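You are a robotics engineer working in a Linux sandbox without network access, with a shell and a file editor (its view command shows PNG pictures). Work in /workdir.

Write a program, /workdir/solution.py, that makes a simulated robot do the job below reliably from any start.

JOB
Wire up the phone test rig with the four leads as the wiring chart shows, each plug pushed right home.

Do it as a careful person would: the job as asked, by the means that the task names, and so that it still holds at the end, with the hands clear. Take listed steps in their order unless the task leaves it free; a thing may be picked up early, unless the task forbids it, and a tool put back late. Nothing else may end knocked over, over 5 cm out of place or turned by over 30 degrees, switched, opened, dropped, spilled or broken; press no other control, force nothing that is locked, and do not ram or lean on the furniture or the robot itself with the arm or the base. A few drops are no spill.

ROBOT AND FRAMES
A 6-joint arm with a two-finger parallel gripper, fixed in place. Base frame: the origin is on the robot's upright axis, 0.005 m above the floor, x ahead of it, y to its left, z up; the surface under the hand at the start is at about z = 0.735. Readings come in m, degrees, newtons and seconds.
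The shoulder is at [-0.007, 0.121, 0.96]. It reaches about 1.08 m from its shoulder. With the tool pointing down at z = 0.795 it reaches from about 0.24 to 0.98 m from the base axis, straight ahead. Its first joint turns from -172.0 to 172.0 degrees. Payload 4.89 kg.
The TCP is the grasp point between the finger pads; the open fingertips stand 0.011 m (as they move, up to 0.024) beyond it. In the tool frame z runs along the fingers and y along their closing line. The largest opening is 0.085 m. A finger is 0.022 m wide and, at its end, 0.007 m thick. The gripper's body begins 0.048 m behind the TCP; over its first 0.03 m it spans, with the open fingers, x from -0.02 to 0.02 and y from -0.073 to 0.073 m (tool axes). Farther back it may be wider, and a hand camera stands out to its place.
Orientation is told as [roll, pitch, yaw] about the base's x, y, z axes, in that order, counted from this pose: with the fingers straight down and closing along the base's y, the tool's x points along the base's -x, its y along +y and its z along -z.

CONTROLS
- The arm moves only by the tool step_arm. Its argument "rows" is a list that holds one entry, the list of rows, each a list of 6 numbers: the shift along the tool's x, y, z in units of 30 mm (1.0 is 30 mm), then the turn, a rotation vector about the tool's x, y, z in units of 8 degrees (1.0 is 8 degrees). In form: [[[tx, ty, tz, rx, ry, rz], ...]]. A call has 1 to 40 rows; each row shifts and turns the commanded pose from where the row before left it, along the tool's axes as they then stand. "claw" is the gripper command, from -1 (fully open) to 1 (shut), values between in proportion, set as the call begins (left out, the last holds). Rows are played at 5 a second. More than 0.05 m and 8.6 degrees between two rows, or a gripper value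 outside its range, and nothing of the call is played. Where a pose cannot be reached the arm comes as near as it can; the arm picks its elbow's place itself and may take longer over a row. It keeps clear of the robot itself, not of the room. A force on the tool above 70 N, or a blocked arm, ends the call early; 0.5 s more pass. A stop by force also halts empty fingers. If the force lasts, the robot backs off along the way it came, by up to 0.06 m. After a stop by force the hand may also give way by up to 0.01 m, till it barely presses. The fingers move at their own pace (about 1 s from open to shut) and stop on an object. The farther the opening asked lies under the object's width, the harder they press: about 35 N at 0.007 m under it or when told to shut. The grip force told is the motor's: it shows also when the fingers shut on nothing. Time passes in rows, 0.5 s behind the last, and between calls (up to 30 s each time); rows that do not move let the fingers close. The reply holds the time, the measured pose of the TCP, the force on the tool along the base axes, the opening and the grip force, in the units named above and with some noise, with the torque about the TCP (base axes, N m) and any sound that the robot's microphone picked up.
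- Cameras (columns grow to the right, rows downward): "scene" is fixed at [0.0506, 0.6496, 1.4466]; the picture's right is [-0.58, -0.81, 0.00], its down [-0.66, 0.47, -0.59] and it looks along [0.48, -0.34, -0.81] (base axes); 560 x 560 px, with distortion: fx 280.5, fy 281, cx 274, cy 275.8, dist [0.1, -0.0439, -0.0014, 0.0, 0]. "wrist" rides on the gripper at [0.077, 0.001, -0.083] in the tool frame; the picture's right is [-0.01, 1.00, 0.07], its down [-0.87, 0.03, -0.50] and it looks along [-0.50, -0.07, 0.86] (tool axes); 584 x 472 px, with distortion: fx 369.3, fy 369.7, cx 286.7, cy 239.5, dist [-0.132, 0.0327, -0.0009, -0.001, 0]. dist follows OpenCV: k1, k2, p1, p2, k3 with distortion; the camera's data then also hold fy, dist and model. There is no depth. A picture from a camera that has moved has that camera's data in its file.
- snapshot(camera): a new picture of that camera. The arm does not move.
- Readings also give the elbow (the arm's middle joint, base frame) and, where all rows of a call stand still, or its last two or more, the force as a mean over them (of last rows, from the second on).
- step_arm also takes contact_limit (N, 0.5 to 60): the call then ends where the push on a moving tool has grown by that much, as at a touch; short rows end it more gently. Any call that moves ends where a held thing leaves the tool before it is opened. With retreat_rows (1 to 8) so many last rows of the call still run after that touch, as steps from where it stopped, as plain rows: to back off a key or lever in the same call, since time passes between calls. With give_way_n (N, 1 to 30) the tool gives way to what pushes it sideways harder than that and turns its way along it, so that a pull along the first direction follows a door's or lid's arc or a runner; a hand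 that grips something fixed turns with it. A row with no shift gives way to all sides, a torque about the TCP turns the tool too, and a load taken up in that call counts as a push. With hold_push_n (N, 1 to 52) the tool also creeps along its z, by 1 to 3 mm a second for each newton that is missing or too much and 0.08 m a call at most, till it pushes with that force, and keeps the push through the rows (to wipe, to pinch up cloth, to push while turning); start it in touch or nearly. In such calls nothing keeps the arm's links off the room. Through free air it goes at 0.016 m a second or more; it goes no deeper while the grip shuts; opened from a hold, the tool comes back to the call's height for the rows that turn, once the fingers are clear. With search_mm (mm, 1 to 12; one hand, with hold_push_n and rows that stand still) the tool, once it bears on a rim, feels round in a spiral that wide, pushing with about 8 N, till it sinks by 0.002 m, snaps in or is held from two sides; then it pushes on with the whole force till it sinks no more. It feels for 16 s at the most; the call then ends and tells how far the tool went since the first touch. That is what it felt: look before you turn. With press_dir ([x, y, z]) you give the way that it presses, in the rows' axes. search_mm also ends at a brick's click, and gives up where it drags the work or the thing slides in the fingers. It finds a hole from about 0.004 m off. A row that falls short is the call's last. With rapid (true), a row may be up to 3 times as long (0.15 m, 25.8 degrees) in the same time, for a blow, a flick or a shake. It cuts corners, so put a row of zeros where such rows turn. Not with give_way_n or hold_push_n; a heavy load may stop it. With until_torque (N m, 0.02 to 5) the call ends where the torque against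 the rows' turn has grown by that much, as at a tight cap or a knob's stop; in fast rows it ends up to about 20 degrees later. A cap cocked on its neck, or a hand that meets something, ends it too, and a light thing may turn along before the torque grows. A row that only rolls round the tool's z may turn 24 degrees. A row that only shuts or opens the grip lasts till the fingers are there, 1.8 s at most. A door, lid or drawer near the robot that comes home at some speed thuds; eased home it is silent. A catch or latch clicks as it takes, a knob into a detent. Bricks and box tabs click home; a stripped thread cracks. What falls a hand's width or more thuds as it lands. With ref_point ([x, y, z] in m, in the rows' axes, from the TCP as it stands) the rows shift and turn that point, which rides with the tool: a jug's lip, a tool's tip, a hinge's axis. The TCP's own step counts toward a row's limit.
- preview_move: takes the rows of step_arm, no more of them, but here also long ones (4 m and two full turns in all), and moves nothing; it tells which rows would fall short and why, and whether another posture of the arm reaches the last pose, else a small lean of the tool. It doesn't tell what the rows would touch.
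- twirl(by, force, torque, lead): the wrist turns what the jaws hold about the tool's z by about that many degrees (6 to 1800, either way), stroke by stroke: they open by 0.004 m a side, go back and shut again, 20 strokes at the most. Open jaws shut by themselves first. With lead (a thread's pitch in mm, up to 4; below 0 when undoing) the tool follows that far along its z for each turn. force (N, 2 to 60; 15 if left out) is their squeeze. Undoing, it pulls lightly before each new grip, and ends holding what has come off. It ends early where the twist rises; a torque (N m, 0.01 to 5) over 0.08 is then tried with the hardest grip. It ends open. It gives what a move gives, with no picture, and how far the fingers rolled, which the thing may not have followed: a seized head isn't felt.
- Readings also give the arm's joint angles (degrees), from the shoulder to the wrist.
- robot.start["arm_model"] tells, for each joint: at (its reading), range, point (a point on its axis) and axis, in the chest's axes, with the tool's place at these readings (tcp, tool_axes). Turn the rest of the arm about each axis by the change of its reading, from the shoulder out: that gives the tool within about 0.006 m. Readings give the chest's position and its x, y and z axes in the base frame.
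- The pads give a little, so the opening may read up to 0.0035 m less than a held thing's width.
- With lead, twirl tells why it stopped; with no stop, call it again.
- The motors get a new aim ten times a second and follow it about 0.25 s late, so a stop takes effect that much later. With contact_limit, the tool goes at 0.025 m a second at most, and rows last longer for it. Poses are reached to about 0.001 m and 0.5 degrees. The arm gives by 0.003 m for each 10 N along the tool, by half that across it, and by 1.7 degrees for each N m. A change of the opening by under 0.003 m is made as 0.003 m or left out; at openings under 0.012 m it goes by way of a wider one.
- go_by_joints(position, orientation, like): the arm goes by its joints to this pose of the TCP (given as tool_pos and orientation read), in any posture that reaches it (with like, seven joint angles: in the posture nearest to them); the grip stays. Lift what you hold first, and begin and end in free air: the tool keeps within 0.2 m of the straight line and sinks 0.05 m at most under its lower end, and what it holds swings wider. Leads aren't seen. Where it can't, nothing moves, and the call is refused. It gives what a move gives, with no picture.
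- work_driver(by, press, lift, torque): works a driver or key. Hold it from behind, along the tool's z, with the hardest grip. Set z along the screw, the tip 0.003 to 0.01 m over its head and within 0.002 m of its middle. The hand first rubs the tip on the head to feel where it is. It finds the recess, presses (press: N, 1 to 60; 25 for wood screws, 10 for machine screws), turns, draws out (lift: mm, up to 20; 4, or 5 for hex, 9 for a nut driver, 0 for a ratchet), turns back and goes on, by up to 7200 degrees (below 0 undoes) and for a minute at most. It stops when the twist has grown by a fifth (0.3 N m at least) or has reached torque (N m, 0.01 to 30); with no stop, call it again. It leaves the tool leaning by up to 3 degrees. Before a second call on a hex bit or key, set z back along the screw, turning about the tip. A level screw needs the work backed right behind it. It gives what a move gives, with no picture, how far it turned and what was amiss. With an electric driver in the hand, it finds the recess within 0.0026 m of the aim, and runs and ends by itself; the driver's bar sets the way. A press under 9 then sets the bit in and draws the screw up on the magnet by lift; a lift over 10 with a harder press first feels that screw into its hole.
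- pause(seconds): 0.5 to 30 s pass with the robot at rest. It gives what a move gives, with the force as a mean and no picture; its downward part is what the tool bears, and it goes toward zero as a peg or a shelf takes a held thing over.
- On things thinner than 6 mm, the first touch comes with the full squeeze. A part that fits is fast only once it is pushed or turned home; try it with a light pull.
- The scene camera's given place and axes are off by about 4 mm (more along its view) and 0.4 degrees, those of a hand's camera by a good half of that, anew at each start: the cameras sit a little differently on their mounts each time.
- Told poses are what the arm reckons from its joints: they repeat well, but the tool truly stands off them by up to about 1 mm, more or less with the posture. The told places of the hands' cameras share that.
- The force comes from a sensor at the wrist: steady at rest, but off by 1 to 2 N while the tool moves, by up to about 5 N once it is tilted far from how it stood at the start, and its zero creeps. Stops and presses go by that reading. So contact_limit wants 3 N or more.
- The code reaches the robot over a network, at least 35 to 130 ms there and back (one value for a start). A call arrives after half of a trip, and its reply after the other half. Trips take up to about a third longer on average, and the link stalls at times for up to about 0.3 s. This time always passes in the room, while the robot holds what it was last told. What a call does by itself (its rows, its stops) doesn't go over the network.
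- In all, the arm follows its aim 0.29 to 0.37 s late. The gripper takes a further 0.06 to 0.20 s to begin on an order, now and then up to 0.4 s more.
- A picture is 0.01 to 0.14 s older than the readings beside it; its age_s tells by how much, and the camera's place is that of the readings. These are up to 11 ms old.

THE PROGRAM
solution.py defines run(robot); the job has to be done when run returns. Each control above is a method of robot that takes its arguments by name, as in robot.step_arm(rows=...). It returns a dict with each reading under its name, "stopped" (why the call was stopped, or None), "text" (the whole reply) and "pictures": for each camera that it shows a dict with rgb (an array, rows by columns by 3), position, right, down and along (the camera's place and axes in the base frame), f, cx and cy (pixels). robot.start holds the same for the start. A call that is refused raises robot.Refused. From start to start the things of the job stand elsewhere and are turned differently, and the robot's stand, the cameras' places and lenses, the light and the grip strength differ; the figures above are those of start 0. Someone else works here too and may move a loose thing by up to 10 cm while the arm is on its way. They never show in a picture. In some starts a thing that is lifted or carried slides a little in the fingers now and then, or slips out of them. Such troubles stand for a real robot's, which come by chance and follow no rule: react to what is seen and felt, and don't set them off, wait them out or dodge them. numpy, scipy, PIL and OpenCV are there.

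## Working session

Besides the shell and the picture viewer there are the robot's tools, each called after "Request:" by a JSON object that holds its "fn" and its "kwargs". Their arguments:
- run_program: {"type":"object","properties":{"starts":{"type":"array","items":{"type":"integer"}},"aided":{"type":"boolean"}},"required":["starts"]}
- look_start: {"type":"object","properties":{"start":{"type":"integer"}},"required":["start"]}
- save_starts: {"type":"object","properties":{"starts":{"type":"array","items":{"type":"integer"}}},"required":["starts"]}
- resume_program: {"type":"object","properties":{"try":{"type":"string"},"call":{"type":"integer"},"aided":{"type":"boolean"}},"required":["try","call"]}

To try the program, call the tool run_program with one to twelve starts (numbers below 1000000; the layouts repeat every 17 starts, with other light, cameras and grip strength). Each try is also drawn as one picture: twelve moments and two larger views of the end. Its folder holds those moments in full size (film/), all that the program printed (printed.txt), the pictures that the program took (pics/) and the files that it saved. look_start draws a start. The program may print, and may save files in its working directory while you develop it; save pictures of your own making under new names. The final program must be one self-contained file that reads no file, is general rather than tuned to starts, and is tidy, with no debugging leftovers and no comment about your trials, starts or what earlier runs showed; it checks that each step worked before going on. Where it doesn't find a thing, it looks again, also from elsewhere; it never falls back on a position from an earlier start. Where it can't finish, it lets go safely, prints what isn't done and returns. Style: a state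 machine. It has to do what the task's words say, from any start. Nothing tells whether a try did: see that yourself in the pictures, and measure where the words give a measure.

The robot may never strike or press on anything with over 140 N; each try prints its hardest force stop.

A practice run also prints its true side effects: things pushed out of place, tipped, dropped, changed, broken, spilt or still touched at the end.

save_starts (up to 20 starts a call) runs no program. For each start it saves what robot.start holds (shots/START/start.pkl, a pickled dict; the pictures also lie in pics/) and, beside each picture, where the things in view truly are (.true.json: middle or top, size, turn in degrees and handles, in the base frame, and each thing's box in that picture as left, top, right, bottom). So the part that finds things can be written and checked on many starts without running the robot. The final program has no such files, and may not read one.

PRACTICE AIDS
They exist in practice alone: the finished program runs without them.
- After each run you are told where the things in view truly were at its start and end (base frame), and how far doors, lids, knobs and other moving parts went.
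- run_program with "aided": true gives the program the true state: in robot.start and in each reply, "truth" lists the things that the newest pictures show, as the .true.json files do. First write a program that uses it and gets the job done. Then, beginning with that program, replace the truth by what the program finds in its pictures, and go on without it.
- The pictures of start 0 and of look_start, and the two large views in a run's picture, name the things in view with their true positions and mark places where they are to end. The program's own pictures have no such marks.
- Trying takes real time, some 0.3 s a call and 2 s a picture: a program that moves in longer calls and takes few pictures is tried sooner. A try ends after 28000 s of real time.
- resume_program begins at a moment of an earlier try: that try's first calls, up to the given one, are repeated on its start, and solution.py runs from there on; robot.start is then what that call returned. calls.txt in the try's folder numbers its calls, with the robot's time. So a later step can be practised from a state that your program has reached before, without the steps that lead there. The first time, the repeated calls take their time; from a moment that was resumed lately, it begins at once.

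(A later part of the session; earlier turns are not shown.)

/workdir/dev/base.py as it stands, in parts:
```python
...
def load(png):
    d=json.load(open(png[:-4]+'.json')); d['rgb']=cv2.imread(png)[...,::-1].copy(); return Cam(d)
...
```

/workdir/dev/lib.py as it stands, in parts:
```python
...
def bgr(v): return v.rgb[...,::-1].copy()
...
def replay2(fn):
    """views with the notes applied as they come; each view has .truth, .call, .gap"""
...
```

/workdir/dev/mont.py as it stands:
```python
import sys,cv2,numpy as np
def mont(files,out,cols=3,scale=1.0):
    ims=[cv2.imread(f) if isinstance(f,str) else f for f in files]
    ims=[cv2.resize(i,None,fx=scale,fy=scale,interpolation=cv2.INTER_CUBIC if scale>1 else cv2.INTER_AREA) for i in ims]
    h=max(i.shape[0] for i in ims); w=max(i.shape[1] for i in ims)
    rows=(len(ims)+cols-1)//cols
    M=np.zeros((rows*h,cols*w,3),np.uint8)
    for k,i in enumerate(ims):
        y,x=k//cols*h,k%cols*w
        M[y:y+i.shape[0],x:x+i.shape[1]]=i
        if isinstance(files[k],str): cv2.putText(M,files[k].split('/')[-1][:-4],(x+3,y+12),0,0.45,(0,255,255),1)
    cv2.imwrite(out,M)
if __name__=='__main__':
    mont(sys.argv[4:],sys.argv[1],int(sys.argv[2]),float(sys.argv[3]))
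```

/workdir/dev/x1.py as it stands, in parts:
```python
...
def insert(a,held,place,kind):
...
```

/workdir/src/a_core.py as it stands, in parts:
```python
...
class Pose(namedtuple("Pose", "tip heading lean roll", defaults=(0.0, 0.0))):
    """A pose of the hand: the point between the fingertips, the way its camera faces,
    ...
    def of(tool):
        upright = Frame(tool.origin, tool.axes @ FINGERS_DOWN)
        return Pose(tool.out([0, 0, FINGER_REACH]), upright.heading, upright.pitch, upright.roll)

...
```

```bash
cd /workdir && cat dev/lib.py dev/xlib.py dev/rec.py dev/x4.py
```

```text
import glob,sys,pickle,json,os
sys.path.insert(0,'/workdir/dev')
for f in sorted(glob.glob('/workdir/src/*.py')): exec(compile(open(f).read(),f,'exec'))
from mont import mont
class Fake:
    def __init__(s,st): s.start=st
def shot(s): return pickle.load(open(f'/workdir/shots/{s}/start.pkl','rb'))
def draw_solids(im,view,solids,col=(0,255,255),k=1):
    for s in solids:
        cv2.polylines(im,[cv2.convexHull(np.rint(((view.project(s)+0.5)*k-0.5)*8).astype(np.int32))],True,col,1,cv2.LINE_AA,3)
    return im
def bgr(v): return v.rgb[...,::-1].copy()
def unpack(r):
    r=dict(r); r['pictures']={k:dict(p,rgb=cv2.imdecode(p['rgb'],1)) for k,p in r.get('pictures',{}).items()}; return r
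def replay(fn):
    log=pickle.load(open(fn,'rb')); a=Arm(Fake(unpack(log[0][2]))); V=[]; T={}
    for n,kw,r in log:
        if n=='note' and kw[0]=='rig': a.world=Frame(kw[1],kw[2])
    for n,kw,r in log:
        for t in r.get('truth',[]): T[(t['name'],tuple(t['centre']))]=t
        if 'tool_pos' in r: a.reply=r
        if n=='snapshot' and kw['camera']=='wrist':
            v=a.wrist_view(unpack(r)['pictures']['wrist']); v.gap=a.gap; V.append(v)
    return a,V,list(T.values())
def calibrated(s):
    a,V,T=replay('/workdir/data/survey%d.pkl'%s)
    for _ in range(2):
        rig,me,S=fit_sockets(V[6:14]); a.world=a.world@rig; a.mount_error=a.mount_error@me
        for v in V: v.frame=rig.inverse()@v.frame@me; v.tool=rig.inverse()@v.tool
    return a,V,T
GOOD=[s for s in range(17) if s not in (4,8,12)]
def replay2(fn):
    """views with the notes applied as they come; each view has .truth, .call, .gap"""
    log=pickle.load(open(fn,'rb')); a=Arm(Fake(unpack(log[0][2]))); V=[]; c=0
    for n,kw,r in log:
        if n=='note' and kw[0]=='rig': a.world=Frame(kw[1],kw[2])
        if n=='note' and kw[0]=='mount': a.mount_error=Frame(kw[1],kw[2])
    tag=None
    for n,kw,r in log:
        if n=='note': tag=kw
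        if n not in('note','start'): c+=1
        if 'tool_pos' in r: a.reply=r
        if n=='snapshot' and kw['camera']=='wrist':
            v=a.wrist_view(unpack(r)['pictures']['wrist']); v.gap=a.gap; v.call=c; v.truth=r.get('truth',[]); v.tag=tag; v.t=a.reply['t']; V.append(v)
    return a,V
def crop(v,p,half=80,k=2):
    c=v.project(p); im=cv2.getRectSubPix(bgr(v),(2*half,2*half),tuple(map(float,np.rint(c)+0.5)))
    im=cv2.resize(im,None,fx=k,fy=k,interpolation=cv2.INTER_CUBIC); cv2.putText(im,str(getattr(v,'call','')),(3,14),0,0.5,(0,255,255)); return im
np.set_printoptions(linewidth=200,suppress=True,precision=4)
KINDS={'black':(BARREL,BARREL),'orange':(WIDE,SLIM),'white':(WIDE,SLIM),'green':(JACK,JACK)}
KN={k.name:k for k in (BARREL,WIDE,SLIM,JACK)}
def perr(a,p,T):
    c=[t for t in T if p.colour in t['name'] and 'plug' in t['name']]
    if not c: return None
    mid=p.frame.out([(p.kind.pin_length-SLEEVE_LENGTH)/2,0,0])
    t=min(c,key=lambda t:np.linalg.norm(a.world.into(t['centre'])-mid))
    e=(mid-a.world.into(t['centre']))@turn(p.frame.heading)*1000
    return np.r_[e,wrap(p.frame.heading-(t['yaw']+90-a.world.heading)),p.frame.pitch-(t['tilt']-90),p.frame.roll], p.kind.name in t['name']
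def draw_plug(im,v,p,col=(0,255,255),k=1,off=0):
    for sh in plug_shapes(p.kind):
        cv2.polylines(im,[cv2.convexHull(np.rint(((v.project(p.frame.out(sh))-off+0.5)*k-0.5)*8).astype(np.int32))],True,col,1,cv2.LINE_AA,3)
def pcrop(v,p,half=50,k=3,txt=''):
    c=np.rint(v.project(p.frame.origin)); im=crop(v,p.frame.origin,half,k); draw_plug(im,v,p,k=k,off=c-half+1)
    cv2.putText(im,txt,(3,im.shape[0]-5),0,0.45,(255,0,255)); return im

np.set_printoptions(suppress=True,linewidth=200,precision=4)
SOCKVIEWS=[(.38,-.06,.05,90,30),(.34,-.06,.05,115,25),(.28,-.06,.05,65,25),(.22,-.06,.05,90,36),(.22,-.05,.06,90,10),(.14,-.06,.05,115,25),(.08,-.06,.05,65,25),(.035,-.06,.05,90,30)]
def x_setup(robot):
    a=Arm(robot)
    V=[a.wrist_view(robot.start['pictures']['wrist']),a.scene_view(robot.start['pictures']['scene'])]
    rig,sc=find_rig(V); a.world=rig
    a.travel(a.pose.at_height(.28),Pose(np.array([0.21,-0.16,0.28]),90,8))
    f,sc=Likeness(rig_looks(),[a.look()]).refine(Frame([0,0,0],np.eye(3))); a.world=a.world@f
    V=[]
    a.travel(Pose(np.array([.38,-.1,.15]),90,30))
    for p in SOCKVIEWS:
        a.travel(Pose(np.array(p[:3]),*p[3:])); V.append(a.look())
    for _ in range(2):
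        rig,me,S=fit_sockets(V); a.world=a.world@rig; a.mount_error=a.mount_error@me
        for v in V: v.frame=rig.inverse()@v.frame@me; v.tool=rig.inverse()@v.tool
    robot.note('rig',a.world.origin,a.world.axes); robot.note('mount',a.mount_error.origin,a.mount_error.axes)
    return a,S
def x_truth(a,name,r=None):
    r=r or a.robot.snapshot(camera='wrist')
    return [(a.world.into(t['centre']),wrap(t['yaw']+90-a.world.heading),t['tilt'],t['name'],round(t['foot_top_z'][1]-t['foot_top_z'][0],3)) for t in r['truth'] if name in t['name'] and 'plug' in t['name']]
def x_show(tag,a,ref=0):
    p=Pose.of(a.tool); r=a.reply
    print(tag,'t',r['t'],'tip',((p.tip-ref)*1000).round(1),np.round(p[1:],1),'F',a.force.round(1),'T',(np.array(r['wrist_torque'])@a.world.axes).round(2),a.gap,r['grasp_force'],(r['stopped'] or '')[:60],r.get('heard',''),r.get('the tool went since the first touch',''),r.get(FELL_SHORT,''))
def x_grasp(a,name,kind,near,lean=20):
    def loc():
        c,h,tilt,_,ht=min(x_truth(a,name),key=lambda t:np.linalg.norm(t[0][:2]-near[:2]))
        if h<-40: h+=180
        return c-unit(h)*(kind.pin_length-SLEEVE_LENGTH)/2,h,tilt,ht
    a.travel(a.pose.at_height(.2),Pose(np.r_[near[0],near[1]+.03,.16],90,5),opening=.085)
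    c,h,tilt,ht=loc(); print('PLUG',name,c,h,tilt,ht)
    a.travel(Pose(c+unit(h)*.01+UP*.12,h,0),opening=.04,rest=2); a.look(); a.travel(Pose(c+unit(h)*.01+UP*.06,h,5)); a.look()
    g=Pose(np.r_[(c-unit(h)*.003)[:2],.012],h,lean)
    a.travel(g.at_height(.04),opening=kind.width+.014); a.look()
    a.move(g,step=.01)
    a.move(g.at_height(-.002),step=.001,contact_limit=4); x_show('table',a)
    z=Pose.of(a.tool).tip[2]
    a.move(g.at_height(z+.0015)); a.look(); a.grip(0); x_show('shut',a)
    pl=Frame(np.r_[c[:2],kind.thickness/2],turn(h)); held=a.tool.inverse()@pl; held.origin[1]=0
    a.move(a.pose.at_height(.04),step=.01); a.look()
    return held
def x_pose(held,place,kind,gap):
    """hand pose with the plug's pin tip `gap` in front of the socket"""
    return Pose.of(Frame(place-[0,BODY_HALF+kind.pin_length+gap,0],turn(90))@held.inverse())
def x_lay(end,side,width,sweep=180,length=0.385):
    # curve backwards from end pose
    r=width/2; arc=np.radians(sweep)*r; leg=(length-arc)/2-0.01
    out=[]
    for s in np.arange(0,length-0.07+1e-6,0.0075):
        th=np.clip((s-leg)/r,0,np.radians(sweep)); rest=max(s-leg-arc,0)
        p=end.tip+np.array([side*(r*(1-np.cos(th))+rest*np.sin(th)),-min(s,leg)-r*np.sin(th)-rest*np.cos(th),0])
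        p[2]=end.tip[2]+np.interp(s,[0,0.05,length-.17,length-.07],[0,.025,length-.16,length-.035-.04])
        out.append(Pose(p,90+side*np.degrees(th)*min(1,130/sweep),end.lean))
    return out[::-1]
def run(robot):
    import sys,traceback
    robot=Rec(robot); old=sys.stdout; sys.stdout=open('out.txt','w')
    try: go(robot)
    except Exception: traceback.print_exc(file=old)
    finally: sys.stdout.close(); sys.stdout=old; robot.save()


import pickle as _pickle
class Rec:
    """dev only: records every call"""
    def __init__(s, robot):
        s._r=robot; s.start=robot.start; s.Refused=robot.Refused; s.log=[('start',{},s._slim(robot.start))]
    def _slim(s,r):
        r=dict(r); r['pictures']={k:dict(p,rgb=cv2.imencode('.png',np.asarray(p['rgb']),[cv2.IMWRITE_PNG_COMPRESSION,1])[1]) for k,p in r.get('pictures',{}).items()}
        return r
    def __getattr__(s,name):
        f=getattr(s._r,name)
        def g(**kw):
            r=f(**kw); s.log.append((name,kw,s._slim(r))); return r
        return g
    def note(s,*a): s.log.append(('note',a,{}))
    def save(s): _pickle.dump(s.log,open('log.pkl','wb'))
def probe(a,held,place,kind,du,dw):
    pl=place+[du,0,dw]; p0=x_pose(held,pl,kind,0)
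    a.move(x_pose(held,pl,kind,0.003),step=.004,rest=3); f0=a.force
    a.move(x_pose(held,pl,kind,-0.0035),step=.001,rest=3)
    t=(Pose.of(a.tool).tip-p0.tip)*1000
    s='(%+.1f %+.1f) d=%.1f F=%s'%(du*1000,dw*1000,t[1],(a.force-f0).round().astype(int).tolist())
    a.move(x_pose(held,pl,kind,0.003),step=.002); return s
def test(a,held,place,kind,col):
    a.move(x_pose(held,place,kind,0.06),step=.01); a.look(); a.move(x_pose(held,place,kind,0.012),step=.01); a.look()
    print('KIND',kind.name,a.reply['grasp_force'],[(t[2]) for t in x_truth(a,col) if t[0][2]>.03])
    print(' ','; '.join(probe(a,held,place,kind,0,d/1000) for d in (0,1,-1,2,-2,3,-3)))
    print(' ','; '.join(probe(a,held,place,kind,d/1000,0) for d in (1,-1,2,-2,3,-3)),[(t[2]) for t in x_truth(a,col) if t[0][2]>.03])
    for du,dw in ((0,4),(2,-4)):
        pl=place+np.array([du,0,dw])/1000; p0=x_pose(held,place,kind,0)
        a.move(x_pose(held,place,kind,0.004),x_pose(held,pl,kind,0.002),step=.002)
        a.move(rest=5,hold_push_n=12,search_mm=5,press_dir=held.axes[:,0].tolist()); x_show('  search',a,p0.tip)
        print('   ',[((t[0]-place).round(4),round(t[1]),t[2]) for t in x_truth(a,col) if abs(t[0][0]-place[0])<.01 and t[0][2]>.03])
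        a.move(a.pose.shifted([0,-kind.pin_length-.004,0]),step=.002)
    a.move(x_pose(held,place,kind,0.003),x_pose(held,place,kind,-kind.pin_length-.006),step=.001,rest=3); x_show('  home',a,p0.tip)
    a.move(Pose.of(a.tool)._replace(heading=90,lean=p0.lean,roll=0),rest=2); a.grip(kind.width+.007); a.move(a.pose.shifted([0,-.015,.04]),step=.01)
def go(robot):
    a,S=x_setup(robot)
    for col,near,ends in (('green',(.32,-.04),('PHONE EAR',)),('black',(-.2,.18),('SUPPLY OUT',)),('orange',(-.12,.1),('HUB FAST','METER IN'))):
        k1=SOCKETS[ends[0]].kind
        held=x_grasp(a,col+' '+k1.name,k1,np.array(near),14)
        path=x_lay(x_pose(held,S[ends[0]],k1,0.02),-1 if col=='black' else 1,0.07)
        if col!='green':
            a.travel(a.pose.at_height(.47),step=.02); a.travel(path[0].at_height(.47),path[0].shifted(.01*UP),rest=8); a.travel(*path)
        test(a,held,S[ends[0]],k1,col)
        if len(ends)>1:
            held=x_grasp(a,col+' slim',SLIM,S[ends[0]]+[.11,-.1,0],14); test(a,held,S[ends[1]],SLIM,col)
    a.travel(a.pose.at_height(.2))
```

View /workdir/start0/pics/000_scene.png

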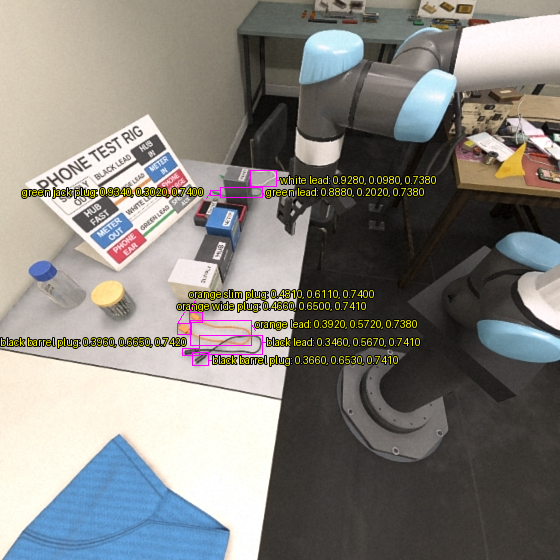

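View /workdir/start0/pics/000_wrist.png

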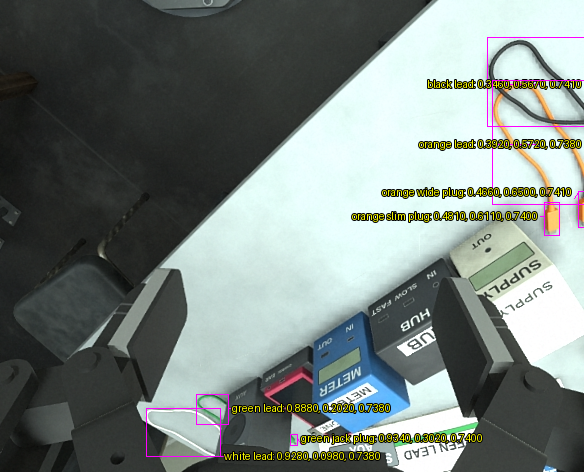

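```bash
cd /workdir && ls v | head -80 && ls runs/012_start9 && cat dev/t_mos.py dev/t_det.py dev/t_ch2.py dev/mont.py && cat runs/012_start9/out.txt | head -40
```

```text
a.png
b.png
c.png
sc0.png
sc12.png
sc6.png
wr0.png
wr12.png
wr6.png
calls.txt
film
film.png
log.pkl
out.txt
pics
printed.txt
solution.py
from lib import *
ims=[]; names=set()
for s in range(17):
    a,V,T=replay('data/survey%d.pkl'%s)
    res=0.0018
    us=np.arange(-0.32,0.76,res); vs=np.arange(0.36,-0.30,-res); u,v=np.meshgrid(us,vs); P=np.stack([u,v,0*u+0.003],-1)
    best=np.zeros(u.shape); out=np.zeros(u.shape+(3,))
    for w in V[:6]:
        px=w.project(P); ok=sample(w.clear&~w.silhouette([box_corners(*b) for b in RIG_BOXES],2),px)>0.99
        d=P-w.frame.origin; q=ok*(-d[...,2]/np.linalg.norm(d,axis=-1)**3)
        im=sample(w.rgb,px); g=np.median(im[ok&(v>-0.15)&(v<0.15)&(u>-0.15)&(u<0.55)],0); im=im/g*150
        m=q>best; out[m]=im[m]; best[m]=q[m]
    out=np.clip(out,0,255).astype(np.uint8)[...,::-1].copy()
    pt=lambda p:(int((p[0]-us[0])/res),int((vs[0]-p[1])/res))
    txt=''
    for t in T:
        if 'lead' in t['name'] or 'plug' in t['name']: continue
        F=a.world.inverse()@Frame(t['centre'],turn(t['yaw'])); h=np.array(t['size'])/2
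        cv2.polylines(out,[cv2.convexHull(np.array([pt(p) for p in F.out(box_corners(-h,h))]))],True,(0,255,255))
        txt+=' %s %s %s %.0f;'%(t['name'][:6],F.origin.round(2)[:2],t['size'],F.heading)
    print(s,txt)
    cv2.putText(out,str(s),(5,20),0,0.7,(0,255,255),2); ims.append(out)
mont(ims[:9],'v/a.png',3,1); mont(ims[9:],'v/b.png',3,1)
from lib import *
import time
for s in GOOD:
    a,V,T=calibrated(s); t0=time.time()
    t=[t for t in T if 'chart' in t['name']][0]; F=a.world.inverse()@Frame(t['centre'],turn(t['yaw'])); W,Dp,H=t['size']
    ch=Chart(Frame(F.out([0,-Dp/2,-H/2])*[1,1,0],F.axes),W/.42)
    solids=[box_corners(*b) for b in RIG_BOXES+RIG_FEET]+[chart_solid(ch)]
    S=[Sight(v,solids) for v in V[:6]]; out=''
    for col,k in KINDS.items():
        ps=find_plugs(S,col,k); out+=' | '
        for p in ps:
            e,ok=perr(a,p,T); good=ok and np.abs(e[:2]).max()<4 and abs(e[3])<10
            out+='%.2f%s '%(p.score,'' if good else ' BAD(%s %s %s %s)'%(p.kind.name,ok,p.frame.origin[:2].round(2),e[:4].round()))
        if len(ps)<2: out+='MISSING'
    print(s,'%.1fs'%(time.time()-t0),out)
from lib import *
import time
np.set_printoptions(linewidth=200,suppress=True)
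D={}
for s in GOOD:
    a,V,T=calibrated(s); t=[t for t in T if 'chart' in t['name']][0]; t0=time.time()
    F=a.world.inverse()@Frame(t['centre'],turn(t['yaw'])); W,Dp,H=t['size']
    c=find_chart(V[:6]+[a.scene_view(a.robot.start['pictures']['scene'])])
    print(s,round(time.time()-t0,1),((F.into(c.frame.origin)-[0,-Dp/2,-H/2])*1000).round(),round(c.frame.heading-F.heading,1),round(c.size*.42/W,3),Likeness(chart_looks(),V[:6]).scores([c.frame.origin],c.frame.heading,c.size).ravel().round(2))
    for v in V[:6]:
        op=v.clear&~v.silhouette([box_corners(*b) for b in RIG_BOXES],8); C=tones(blur(v.rgb,0.6)); G=tones(cv2.medianBlur(v.rgb,41))
        for t in T:
            if 'plug' in t['name']:
                px=v.project(a.world.into(t['centre'])+[0,0,0.003])
                if sample(op,px)>0.99: D.setdefault(t['name'].split()[0],[]).append(np.r_[sample(C-G,px),sample(G,px)[0]])
for k,d in D.items(): print(k,len(d),np.percentile(d,[0,3,50,97,100],axis=0).T.round(2).tolist())
import sys,cv2,numpy as np
def mont(files,out,cols=3,scale=1.0):
    ims=[cv2.imread(f) if isinstance(f,str) else f for f in files]
    ims=[cv2.resize(i,None,fx=scale,fy=scale,interpolation=cv2.INTER_CUBIC if scale>1 else cv2.INTER_AREA) for i in ims]
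    h=max(i.shape[0] for i in ims); w=max(i.shape[1] for i in ims)
    rows=(len(ims)+cols-1)//cols
    M=np.zeros((rows*h,cols*w,3),np.uint8)
    for k,i in enumerate(ims):
        y,x=k//cols*h,k%cols*w
        M[y:y+i.shape[0],x:x+i.shape[1]]=i
        if isinstance(files[k],str): cv2.putText(M,files[k].split('/')[-1][:-4],(x+3,y+12),0,0.45,(0,255,255),1)
    cv2.imwrite(out,M)
if __name__=='__main__':
    mont(sys.argv[4:],sys.argv[1],int(sys.argv[2]),float(sys.argv[3]))
PLUG green jack [ 0.3327 -0.0443  0.0058] 84.1853849584968 90 0.01
table t 33.4 tip [332.9 -46.6   3.1] [84.2 13.9 -0.2] F [-0.1 -0.2 -0.3] T [ 0.02 -0.03  0.02] 0.0236 0.0 stopped in row 12: the force on the tool changed by as much    
shut t 36.2 tip [331.6 -47.5   4.1] [84.1 14.   0.3] F [-0.5 -0.3 -0.2] T [ 0.06 -0.08  0.  ] 0.01 68.1    
KIND jack 68.8 [91]
  (+0.0 +0.0) d=2.9 F=[2, -2, 0]; (+0.0 +1.0) d=2.2 F=[0, -3, -1]; (+0.0 -1.0) d=3.3 F=[1, -1, 1]; (+0.0 +2.0) d=0.9 F=[-1, -7, 1]; (+0.0 -2.0) d=2.3 F=[0, 0, 0]; (+0.0 +3.0) d=0.6 F=[0, -6, 1]; (+0.0 -3.0) d=1.9 F=[0, -2, 1]
  (+1.0 +0.0) d=1.7 F=[-1, -2, -1]; (-1.0 +0.0) d=1.3 F=[1, -3, 0]; (+2.0 +0.0) d=0.7 F=[0, -3, 0]; (-2.0 +0.0) d=0.8 F=[-1, -3, 0]; (+3.0 +0.0) d=0.9 F=[0, -3, 1]; (-3.0 +0.0) d=0.9 F=[0, -3, 1] [91]
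  search t 124.0 tip [ 1.3 15.   9.1] [89.7 12.6  0.6] F [-0.6 -6.8  0.1] T [ 0.09 -0.04  0.01] 0.01 68.7 stopped in row 5: it sank and bears again, or is held from t  [0.0121, 0.0082, 0.0026] 
    [(array([ 0.0007, -0.0106,  0.0098]), 90, 89)]
  search t 137.0 tip [ 0.8 10.4  0.5] [90.5 12.1  1.1] F [-0.3 -7.7 -0.2] T [ 0.11 -0.09 -0.01] 0.01 69.0 stopped in row 5: it sank and bears again, or is held from t  [0.0072, 0.0076, 0.0054] 
    [(array([ 0.0003, -0.0141,  0.0008]), 91, 89)]
  home t 146.4 tip [ 0.2 14.8 -0.4] [89.8 13.   0.4] F [ -1.1 -18.   -0.4] T [-0.19 -0.05  0.01] 0.01 68.4  snap  
PLUG black barrel [-0.1584  0.1798  0.0067] 97.1853849584968 90 0.012
table t 163.8 tip [-157.8  177.2    2.8] [97.5 14.1 -0.1] F [-0.6 -0.7  0.4] T [ 0.1  -0.1   0.03] 0.0257 0.0 stopped in row 12: the force on the tool changed by as much    
shut t 166.3 tip [-158.2  177.3    4.6] [97.  14.1 -0.1] F [ 0.3 -0.5 -0.9] T [0.11 0.01 0.04] 0.0121 69.0    
KIND barrel 68.0 [90]
  (+0.0 +0.0) d=2.4 F=[2, -3, 1]; (+0.0 +1.0) d=2.8 F=[1, -3, -2]; (+0.0 -1.0) d=2.1 F=[0, -3, 1]; (+0.0 +2.0) d=1.1 F=[0, -4, -1]; (+0.0 -2.0) d=2.0 F=[1, -3, 3]; (+0.0 +3.0) d=0.3 F=[0, -6, 1]; (+0.0 -3.0) d=1.8 F=[0, -2, 2]
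  (+1.0 +0.0) d=1.0 F=[0, -3, -1]; (-1.0 +0.0) d=1.4 F=[1, -3, -1]; (+2.0 +0.0) d=0.7 F=[-1, -5, 1]; (-2.0 +0.0) d=0.5 F=[-1, -5, 1]; (+3.0 +0.0) d=0.3 F=[0, -6, 1]; (-3.0 +0.0) d=0.5 F=[0, -3, 1] [93]
  search t 286.2 tip [-0.1  5.8  1.2] [90.1 10.2 -0.6] F [-0.7 -8.   0.2] T [ 0.01 -0.09  0.02] 0.0121 69.3 stopped in row 5: it sank and bears again, or is held from t  [0.0057, 0.0042, -0.0044] 
    [(array([-0.0001, -0.0163,  0.0017]), 89, 87)]
  search t 295.8 tip [-0.2  6.2 -1.2] [89.8 12.8  0.5] F [-0.6 -7.2  0.7] T [ 0.14 -0.11  0.01] 0.0121 68.6 stopped in row 5: it sank and bears again, or is held from t  [0.0035, 0.0053, 0.0033] 
    [(array([-0.0001, -0.0163, -0.0003]), 89, 92)]
  home t 304.0 tip [ 0.2  9.8 -0.5] [89.9 12.9 -0.1] F [  1.3 -19.2   1.1] T [-0.3  -0.09  0.02] 0.0121 68.5  snap  
PLUG orange wide [-0.112   0.0689  0.0057] 101.1853849584968 90 0.011
table t 319.1 tip [-111.2   66.     2.2] [101.   13.6   0.1] F [-0.3 -0.8  0.5] T [ 0.13 -0.07  0.03] 0.032 0.1 stopped in row 13: the force on the tool changed by as much    
shut t 321.6 tip [-111.3   66.2    3.3] [101.5  14.2  -0. ] F [-0.5 -0.7 -0.4] T [ 0.14 -0.1   0.02] 0.018 69.1    
KIND wide 69.3 [90]
  (+0.0 +0.0) d=2.5 F=[0, -3, 0]; (+0.0 +1.0) d=2.5 F=[0, -2, -3]; (+0.0 -1.0) d=2.1 F=[0, -3, 0]; (+0.0 +2.0) d=0.8 F=[0, -7, 2]; (+0.0 -2.0) d=2.0 F=[1, -2, 2]; (+0.0 +3.0) d=0.9 F=[0, -6, 1]; (+0.0 -3.0) d=1.4 F=[0, -4, 1]
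  (+1.0 +0.0) d=2.3 F=[0, -2, -3]; (-1.0 +0.0) d=0.9 F=[0, -5, 1]; (+2.0 +0.0) d=1.4 F=[-1, 0, -3]; (-2.0 +0.0) d=0.9 F=[-1, -3, 1]; (+3.0 +0.0) d=0.9 F=[0, -3, -1]; (-3.0 +0.0) d=0.9 F=[0, -3, 0] [90]
  search t 439.3 tip [0.4 6.7 1.1] [90.5 11.2 -0.7] F [-0.7 -8.2  0.3] T [ 0.16 -0.05  0.01] 0.018 68.6 stopped in row 5: it sank and bears again, or is held from t  [0.0058, 0.0043, -0.0044] 
    [(array([ 0.0002, -0.0163,  0.0018]), 90, 87)]
  search t 456.2 tip [-0.3  5.8  1.1] [89.6 11.9  0.8] F [-0.5 -8.3  0.5] T [ 0.06 -0.14  0.  ] 0.018 69.0 stopped in row 5: it sank and bears again, or is held from t  [0.0032, 0.0049, 0.005] 
    [(array([-0.0005, -0.017 ,  0.0018]), 90, 88)]
  home t 464.2 tip [0.  9.8 0.2] [89.9 13.5 -0. ] F [  0.1 -16.8   0. ] T [-0.11 -0.14 -0.11] 0.018 68.3  snap  
PLUG orange slim [ 0.2588 -0.0975  0.0048] 49.1853849584968 90 0.009
table t 479.7 tip [256.6 -99.7   2.8] [49.3 13.9 -0. ] F [ 0.2 -0.6  0.5] T [0.08 0.06 0.05] 0.0275 0.0 stopped in row 12: the force on the tool changed by as much    
shut t 482.1 tip [257.6 -99.7   4. ] [49.3 13.9 -0.1] F [ 0.  -0.5 -0. ] T [ 0.09 -0.    0.04] 0.0139 68.4    
KIND slim 68.8 [90, 90]
  (+0.0 +0.0) d=1.9 F=[0, -5, 1]; (+0.0 +1.0) d=1.7 F=[0, -6, -2]; (+0.0 -1.0) d=1.4 F=[1, -4, 0]; (+0.0 +2.0) d=-0.0 F=[-1, -10, 2]; (+0.0 -2.0) d=1.2 F=[0, -4, 3]; (+0.0 +3.0) d=0.0 F=[0, -6, 0]; (+0.0 -3.0) d=1.7 F=[1, -5, 4]
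  (+1.0 +0.0) d=0.7 F=[-1, -5, 0]; (-1.0 +0.0) d=0.6 F=[0, -5, -2]; (+2.0 +0.0) d=0.1 F=[1, -6, 1]; (-2.0 +0.0) d=-0.2 F=[-1, -6, 2]; (+3.0 +0.0) d=-0.1 F=[0, -5, 1]; (-3.0 +0.0) d=-0.1 F=[0, -3, 0] [90, 89]
  search t 574.3 tip [0.6 6.3 0.8] [90.3 12.2 -0.8] F [-0.5 -7.7  0.8] T [0.07 0.01 0.03] 0.0139 68.6 stopped in row 5: it sank and bears again, or is held from t snap [0.005, 0.0046, -0.0047] 
```

```bash
cd /workdir && python3 dev/t_mos.py > /tmp/mos.txt; head -3 /tmp/mos.txt; python3 - <<'E'
import pickle
log=pickle.load(open('/workdir/runs/012_start9/log.pkl','rb'))
for n,kw,r in log[30:33]:
    print(n,{k:(v if k!='rows' else len(v[0])) for k,v in kw.items()} if isinstance(kw,dict) else kw); print({k:v for k,v in r.items() if k not in('pictures','truth')})
E
```

```text
0  cotton [-0.09  0.26] [0.074, 0.074, 0.095] 157; cleani [-0.07  0.41] [0.07, 0.07, 0.142] -146; wiring [0.26 0.35] [0.418, 0.192, 0.264] -20;
1  cotton [-0.08  0.41] [0.074, 0.074, 0.095] -170; wiring [0.27 0.32] [0.419, 0.192, 0.264] 18;
2  cleani [-0.19  0.34] [0.07, 0.07, 0.142] -51; cotton [-0.04  0.42] [0.074, 0.074, 0.095] 133; wiring [0.33 0.34] [0.447, 0.205, 0.283] -14;
step_arm {'rows': 3}
{'stopped': None, 'text': "t: 30.4\ntool_pos: [0.6661, 0.1557, 0.7829]\norientation: [-0.2, -14.0, 35.0]\nforce: [-0.7, 0.3, -0.3]\nwrist_torque: [-0.04, -0.11, -0.01]\ngripper_width: 0.0236\ngrasp_force: 0.0\njoint angles: [-1.1, 32.8, 0.0, 111.8, 156.0, 82.0, -35.3]\nelbow: [0.2901, 0.0022, 1.3171]\njoints allow a turn about the tool's z of: [210.0, -140.0]\nchest position: [0.0001, -0.0001, 0.9601]\nchest axes: [[1.0, 0.0, 0.0], [0.0, 1.0, 0.0], [0.0, 0.0, 1.0]]", 't': 30.4, 'tool_pos': [0.6661, 0.1557, 0.7829], 'orientation': [-0.2, -14.0, 35.0], 'force': [-0.7, 0.3, -0.3], 'wrist_torque': [-0.04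, -0.11, -0.01], 'gripper_width': 0.0236, 'grasp_force': 0.0, 'joint angles': [-1.1, 32.8, 0.0, 111.8, 156.0, 82.0, -35.3], 'elbow': [0.2901, 0.0022, 1.3171], "joints allow a turn about the tool's z of": [210.0, -140.0], 'chest position': [0.0001, -0.0001, 0.9601], 'chest axes': [[1.0, 0.0, 0.0], [0.0, 1.0, 0.0], [0.0, 0.0, 1.0]]}
step_arm {'rows': 14, 'contact_limit': 4}
{'stopped': "stopped in row 12: the force on the tool changed by as much as was asked; the commanded pose now lies on the row's line, as far along as the tool got", 'text': "t: 33.4\ntool_pos: [0.6669, 0.1559, 0.7749]\norientation: [-0.2, -13.9, 35.0]\nforce: [-0.2, 0.0, -0.3]\nwrist_torque: [-0.01, -0.04, 0.02]\ngripper_width: 0.0236\ngrasp_force: 0.0\njoint angles: [-1.1, 33.8, 0.0, 111.8, 157.0, 82.0, -35.3]\nelbow: [0.2959, 0.0019, 1.3129]\njoints allow a turn about the tool's z of: [210.0, -140.0]\nchest position: [0.0001, -0.0001, 0.9601]\nchest axes: [[1.0, 0.0, 0.0], [0.0, 1.0, 0.0], [0.0, 0.0, 1.0]]\nstopped in row 12: the force on the tool changed by as much as was asked; the commanded pose now lies on the row's line, as far along as the tool got", 't': 33.4, 'tool_pos': [0.6669, 0.1559, 0.7749], 'orientation': [-0.2, -13.9, 35.0], 'force': [-0.2, 0.0, -0.3], 'wrist_torque': [-0.01, -0.04, 0.02], 'gripper_width': 0.0236, 'grasp_force': 0.0, 'joint angles': [-1.1, 33.8, 0.0, 111.8, 157.0, 82.0, -35.3], 'elbow': [0.2959, 0.0019, 1.3129], "joints allow a turn about the tool's z of": [210.0, -140.0], 'chest position': [0.0001, -0.0001, 0.9601], 'chest axes': [[1.0, 0.0, 0.0], [0.0, 1.0, 0.0], [0.0, 0.0, 1.0]], 'stopped in row 12': "the force on the tool changed by as much as was asked; the commanded pose now lies on the row's line, as far along as the tool got"}
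step_arm {'rows': 1}
{'stopped': None, 'text': "t: 34.2\ntool_pos: [0.6659, 0.1553, 0.7758]\norientation: [0.3, -13.9, 34.9]\nforce: [-0.2, 0.0, -0.4]\nwrist_torque: [0.0, -0.05, 0.01]\ngripper_width: 0.0236\ngrasp_force: 0.1\njoint angles: [-1.3, 33.6, 0.0, 111.8, 156.6, 81.6, -35.4]\nelbow: [0.2948, 0.0009, 1.314]\njoints allow a turn about the tool's z of: [210.0, -140.0]\nchest position: [0.0001, -0.0001, 0.9601]\nchest axes: [[1.0, 0.0, 0.0], [0.0, 1.0, 0.0], [0.0, 0.0, 1.0]]", 't': 34.2, 'tool_pos': [0.6659, 0.1553, 0.7758], 'orientation': [0.3, -13.9, 34.9], 'force': [-0.2, 0.0, -0.4], 'wrist_torque': [0.0, -0.05, 0.01], 'gripper_width': 0.0236, 'grasp_force': 0.1, 'joint angles': [-1.3, 33.6, 0.0, 111.8, 156.6, 81.6, -35.4], 'elbow': [0.2948, 0.0009, 1.314], "joints allow a turn about the tool's z of": [210.0, -140.0], 'chest position': [0.0001, -0.0001, 0.9601], 'chest axes': [[1.0, 0.0, 0.0], [0.0, 1.0, 0.0], [0.0, 0.0, 1.0]]}
```

View /workdir/v/a.png

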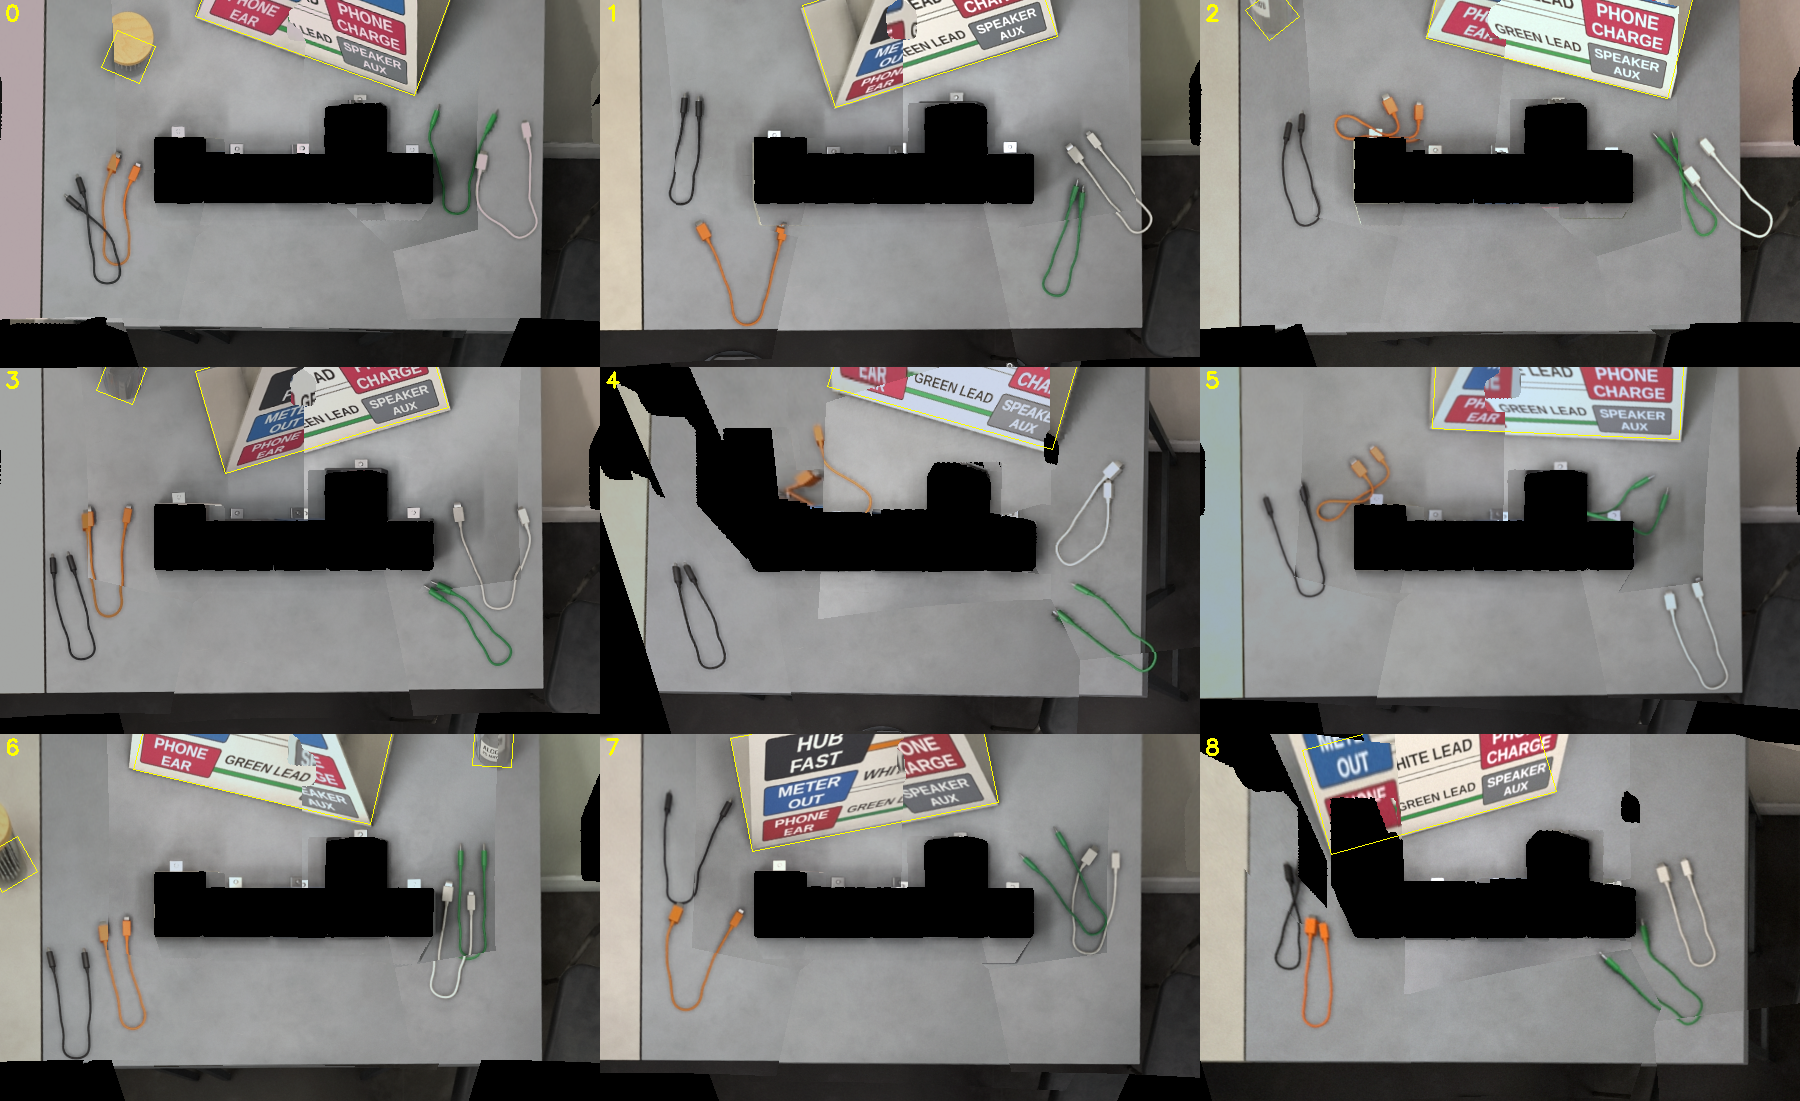

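View /workdir/v/b.png

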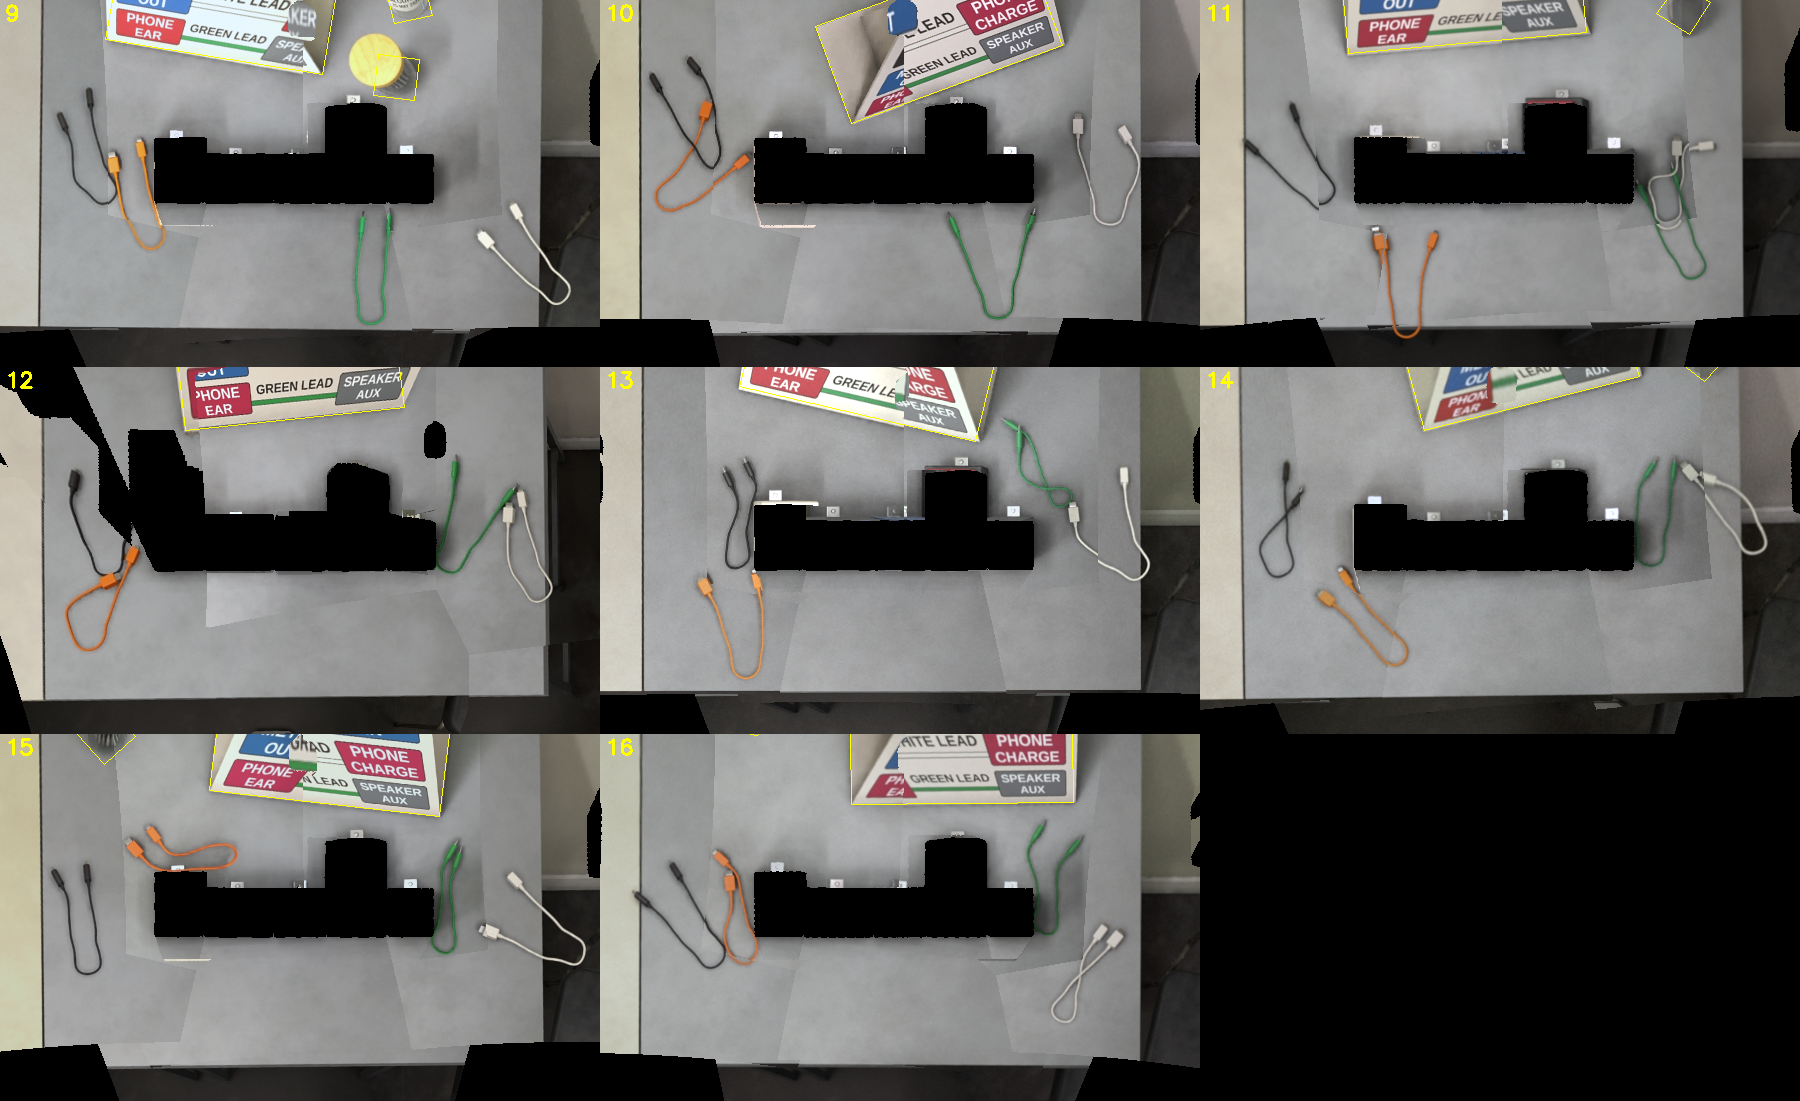

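```bash
cd /workdir && python3 - <<'E'
import sys; sys.path.insert(0,'dev')
from lib import *
a,V=replay2('runs/012_start9/log.pkl')
sel=[v for v in V if v.gap<0.02]
for v in sel: print(v.call,v.gap,Pose.of(v.tool))
mont([bgr(v) for v in sel[:9]],'v/a.png',3,0.9)
E
```

```text
34 0.01 Pose(tip=array([ 0.3319, -0.0477,  0.0399]), heading=84.16262244038172, lean=13.932614788995025, roll=0.2389227864612279)
36 0.01 Pose(tip=array([ 0.3489, -0.0909,  0.0387]), heading=90.13433264273073, lean=13.933520692062597, roll=0.2520835745797467)
38 0.01 Pose(tip=array([ 0.3485, -0.0422,  0.0393]), heading=90.00187850745844, lean=14.417878142299397, roll=0.23169410263817586)
39 0.01 Pose(tip=array([ 0.3485, -0.0422,  0.0393]), heading=90.00160658154549, lean=14.4297285092483, roll=0.2323104286519219)
79 0.01 Pose(tip=array([ 0.3465, -0.0353,  0.0416]), heading=89.95347069812011, lean=14.185047048132539, roll=0.31155897243237685)
82 0.01 Pose(tip=array([ 0.3505, -0.0155,  0.0482]), heading=89.73046506316176, lean=12.570637385315337, roll=0.5646148281725708)
86 0.01 Pose(tip=array([ 0.3499, -0.0197,  0.0397]), heading=90.58284534319667, lean=12.11222696695617, roll=1.0351565631459854)
106 0.0121 Pose(tip=array([-0.1583,  0.1773,  0.0399]), heading=97.07435989614406, lean=14.054905049993954, roll=-0.15420254519031257)
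112 0.0121 Pose(tip=array([-0.0003, -0.0852,  0.0384]), heading=89.95176749200654, lean=14.061188491746565, roll=0.057521800709784354)
114 0.0121 Pose(tip=array([ 0.0001, -0.037 ,  0.0384]), heading=89.9312600186228, lean=14.04114210374731, roll=0.05149869447740905)
115 0.0121 Pose(tip=array([ 0.0002, -0.0371,  0.0384]), heading=89.93226333460096, lean=14.042516487538828, roll=0.05314362381674582)
155 0.0121 Pose(tip=array([-0.0035, -0.0298,  0.0407]), heading=89.8775260374734, lean=14.249468517356366, roll=-0.10891971280907888)
158 0.0121 Pose(tip=array([ 0.0002, -0.0194,  0.0398]), heading=90.11182424085857, lean=10.202435874672904, roll=-0.6650216069139928)
162 0.0121 Pose(tip=array([-0.    , -0.0189,  0.0375]), heading=89.85590437904396, lean=12.794575272538326, roll=0.4437313031857114)
182 0.018 Pose(tip=array([-0.111 ,  0.0662,  0.04  ]), heading=101.61630268155002, lean=14.119095858448015, roll=-0.10253716920618422)
188 0.018 Pose(tip=array([ 0.145 , -0.0839,  0.0376]), heading=90.12384267410413, lean=14.568375114563688, roll=-0.02439418984136489)
190 0.018 Pose(tip=array([ 0.1455, -0.0367,  0.0377]), heading=90.56006179337984, lean=14.442097813431221, roll=0.004551447014925262)
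191 0.018 Pose(tip=array([ 0.1455, -0.0367,  0.0378]), heading=90.56175918726062, lean=14.450565452340925, roll=0.0035545349705850137)
231 0.018 Pose(tip=array([ 0.1421, -0.0295,  0.0398]), heading=90.54676329209705, lean=14.484153624036399, roll=-0.003911744206287392)
234 0.018 Pose(tip=array([ 0.1456, -0.0177,  0.0389]), heading=90.56839599462216, lean=11.180970780989611, roll=-0.7196366331555049)
238 0.018 Pose(tip=array([ 0.1452, -0.0189,  0.0389]), heading=89.5967614273106, lean=11.864412844558254, roll=0.740175431317115)
258 0.0139 Pose(tip=array([ 0.2578, -0.0995,  0.0402]), heading=49.30434491761705, lean=13.870827113829117, roll=-0.09687398488348002)
260 0.0139 Pose(tip=array([ 0.1976, -0.0815,  0.0391]), heading=90.07061781439901, lean=13.923919942606016, roll=-0.28656627707171106)
262 0.0139 Pose(tip=array([ 0.197 , -0.0331,  0.0399]), heading=90.04851252270137, lean=13.939163860213243, roll=-0.304023995444891)
263 0.0139 Pose(tip=array([ 0.197 , -0.0332,  0.0398]), heading=90.04038417597535, lean=13.94222520416413, roll=-0.29361898979094325)
303 0.0139 Pose(tip=array([ 0.1946, -0.0267,  0.0414]), heading=90.01895142192228, lean=13.917619645632959, roll=-0.27020974551591515)
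306 0.0139 Pose(tip=array([ 0.1976, -0.0156,  0.0404]), heading=90.38631367562648, lean=12.20092079212813, roll=-0.8341249704200402)
310 0.0139 Pose(tip=array([ 0.1974, -0.0155,  0.0396]), heading=89.85832318078279, lean=12.28901140238916, roll=0.634269305205989)
```

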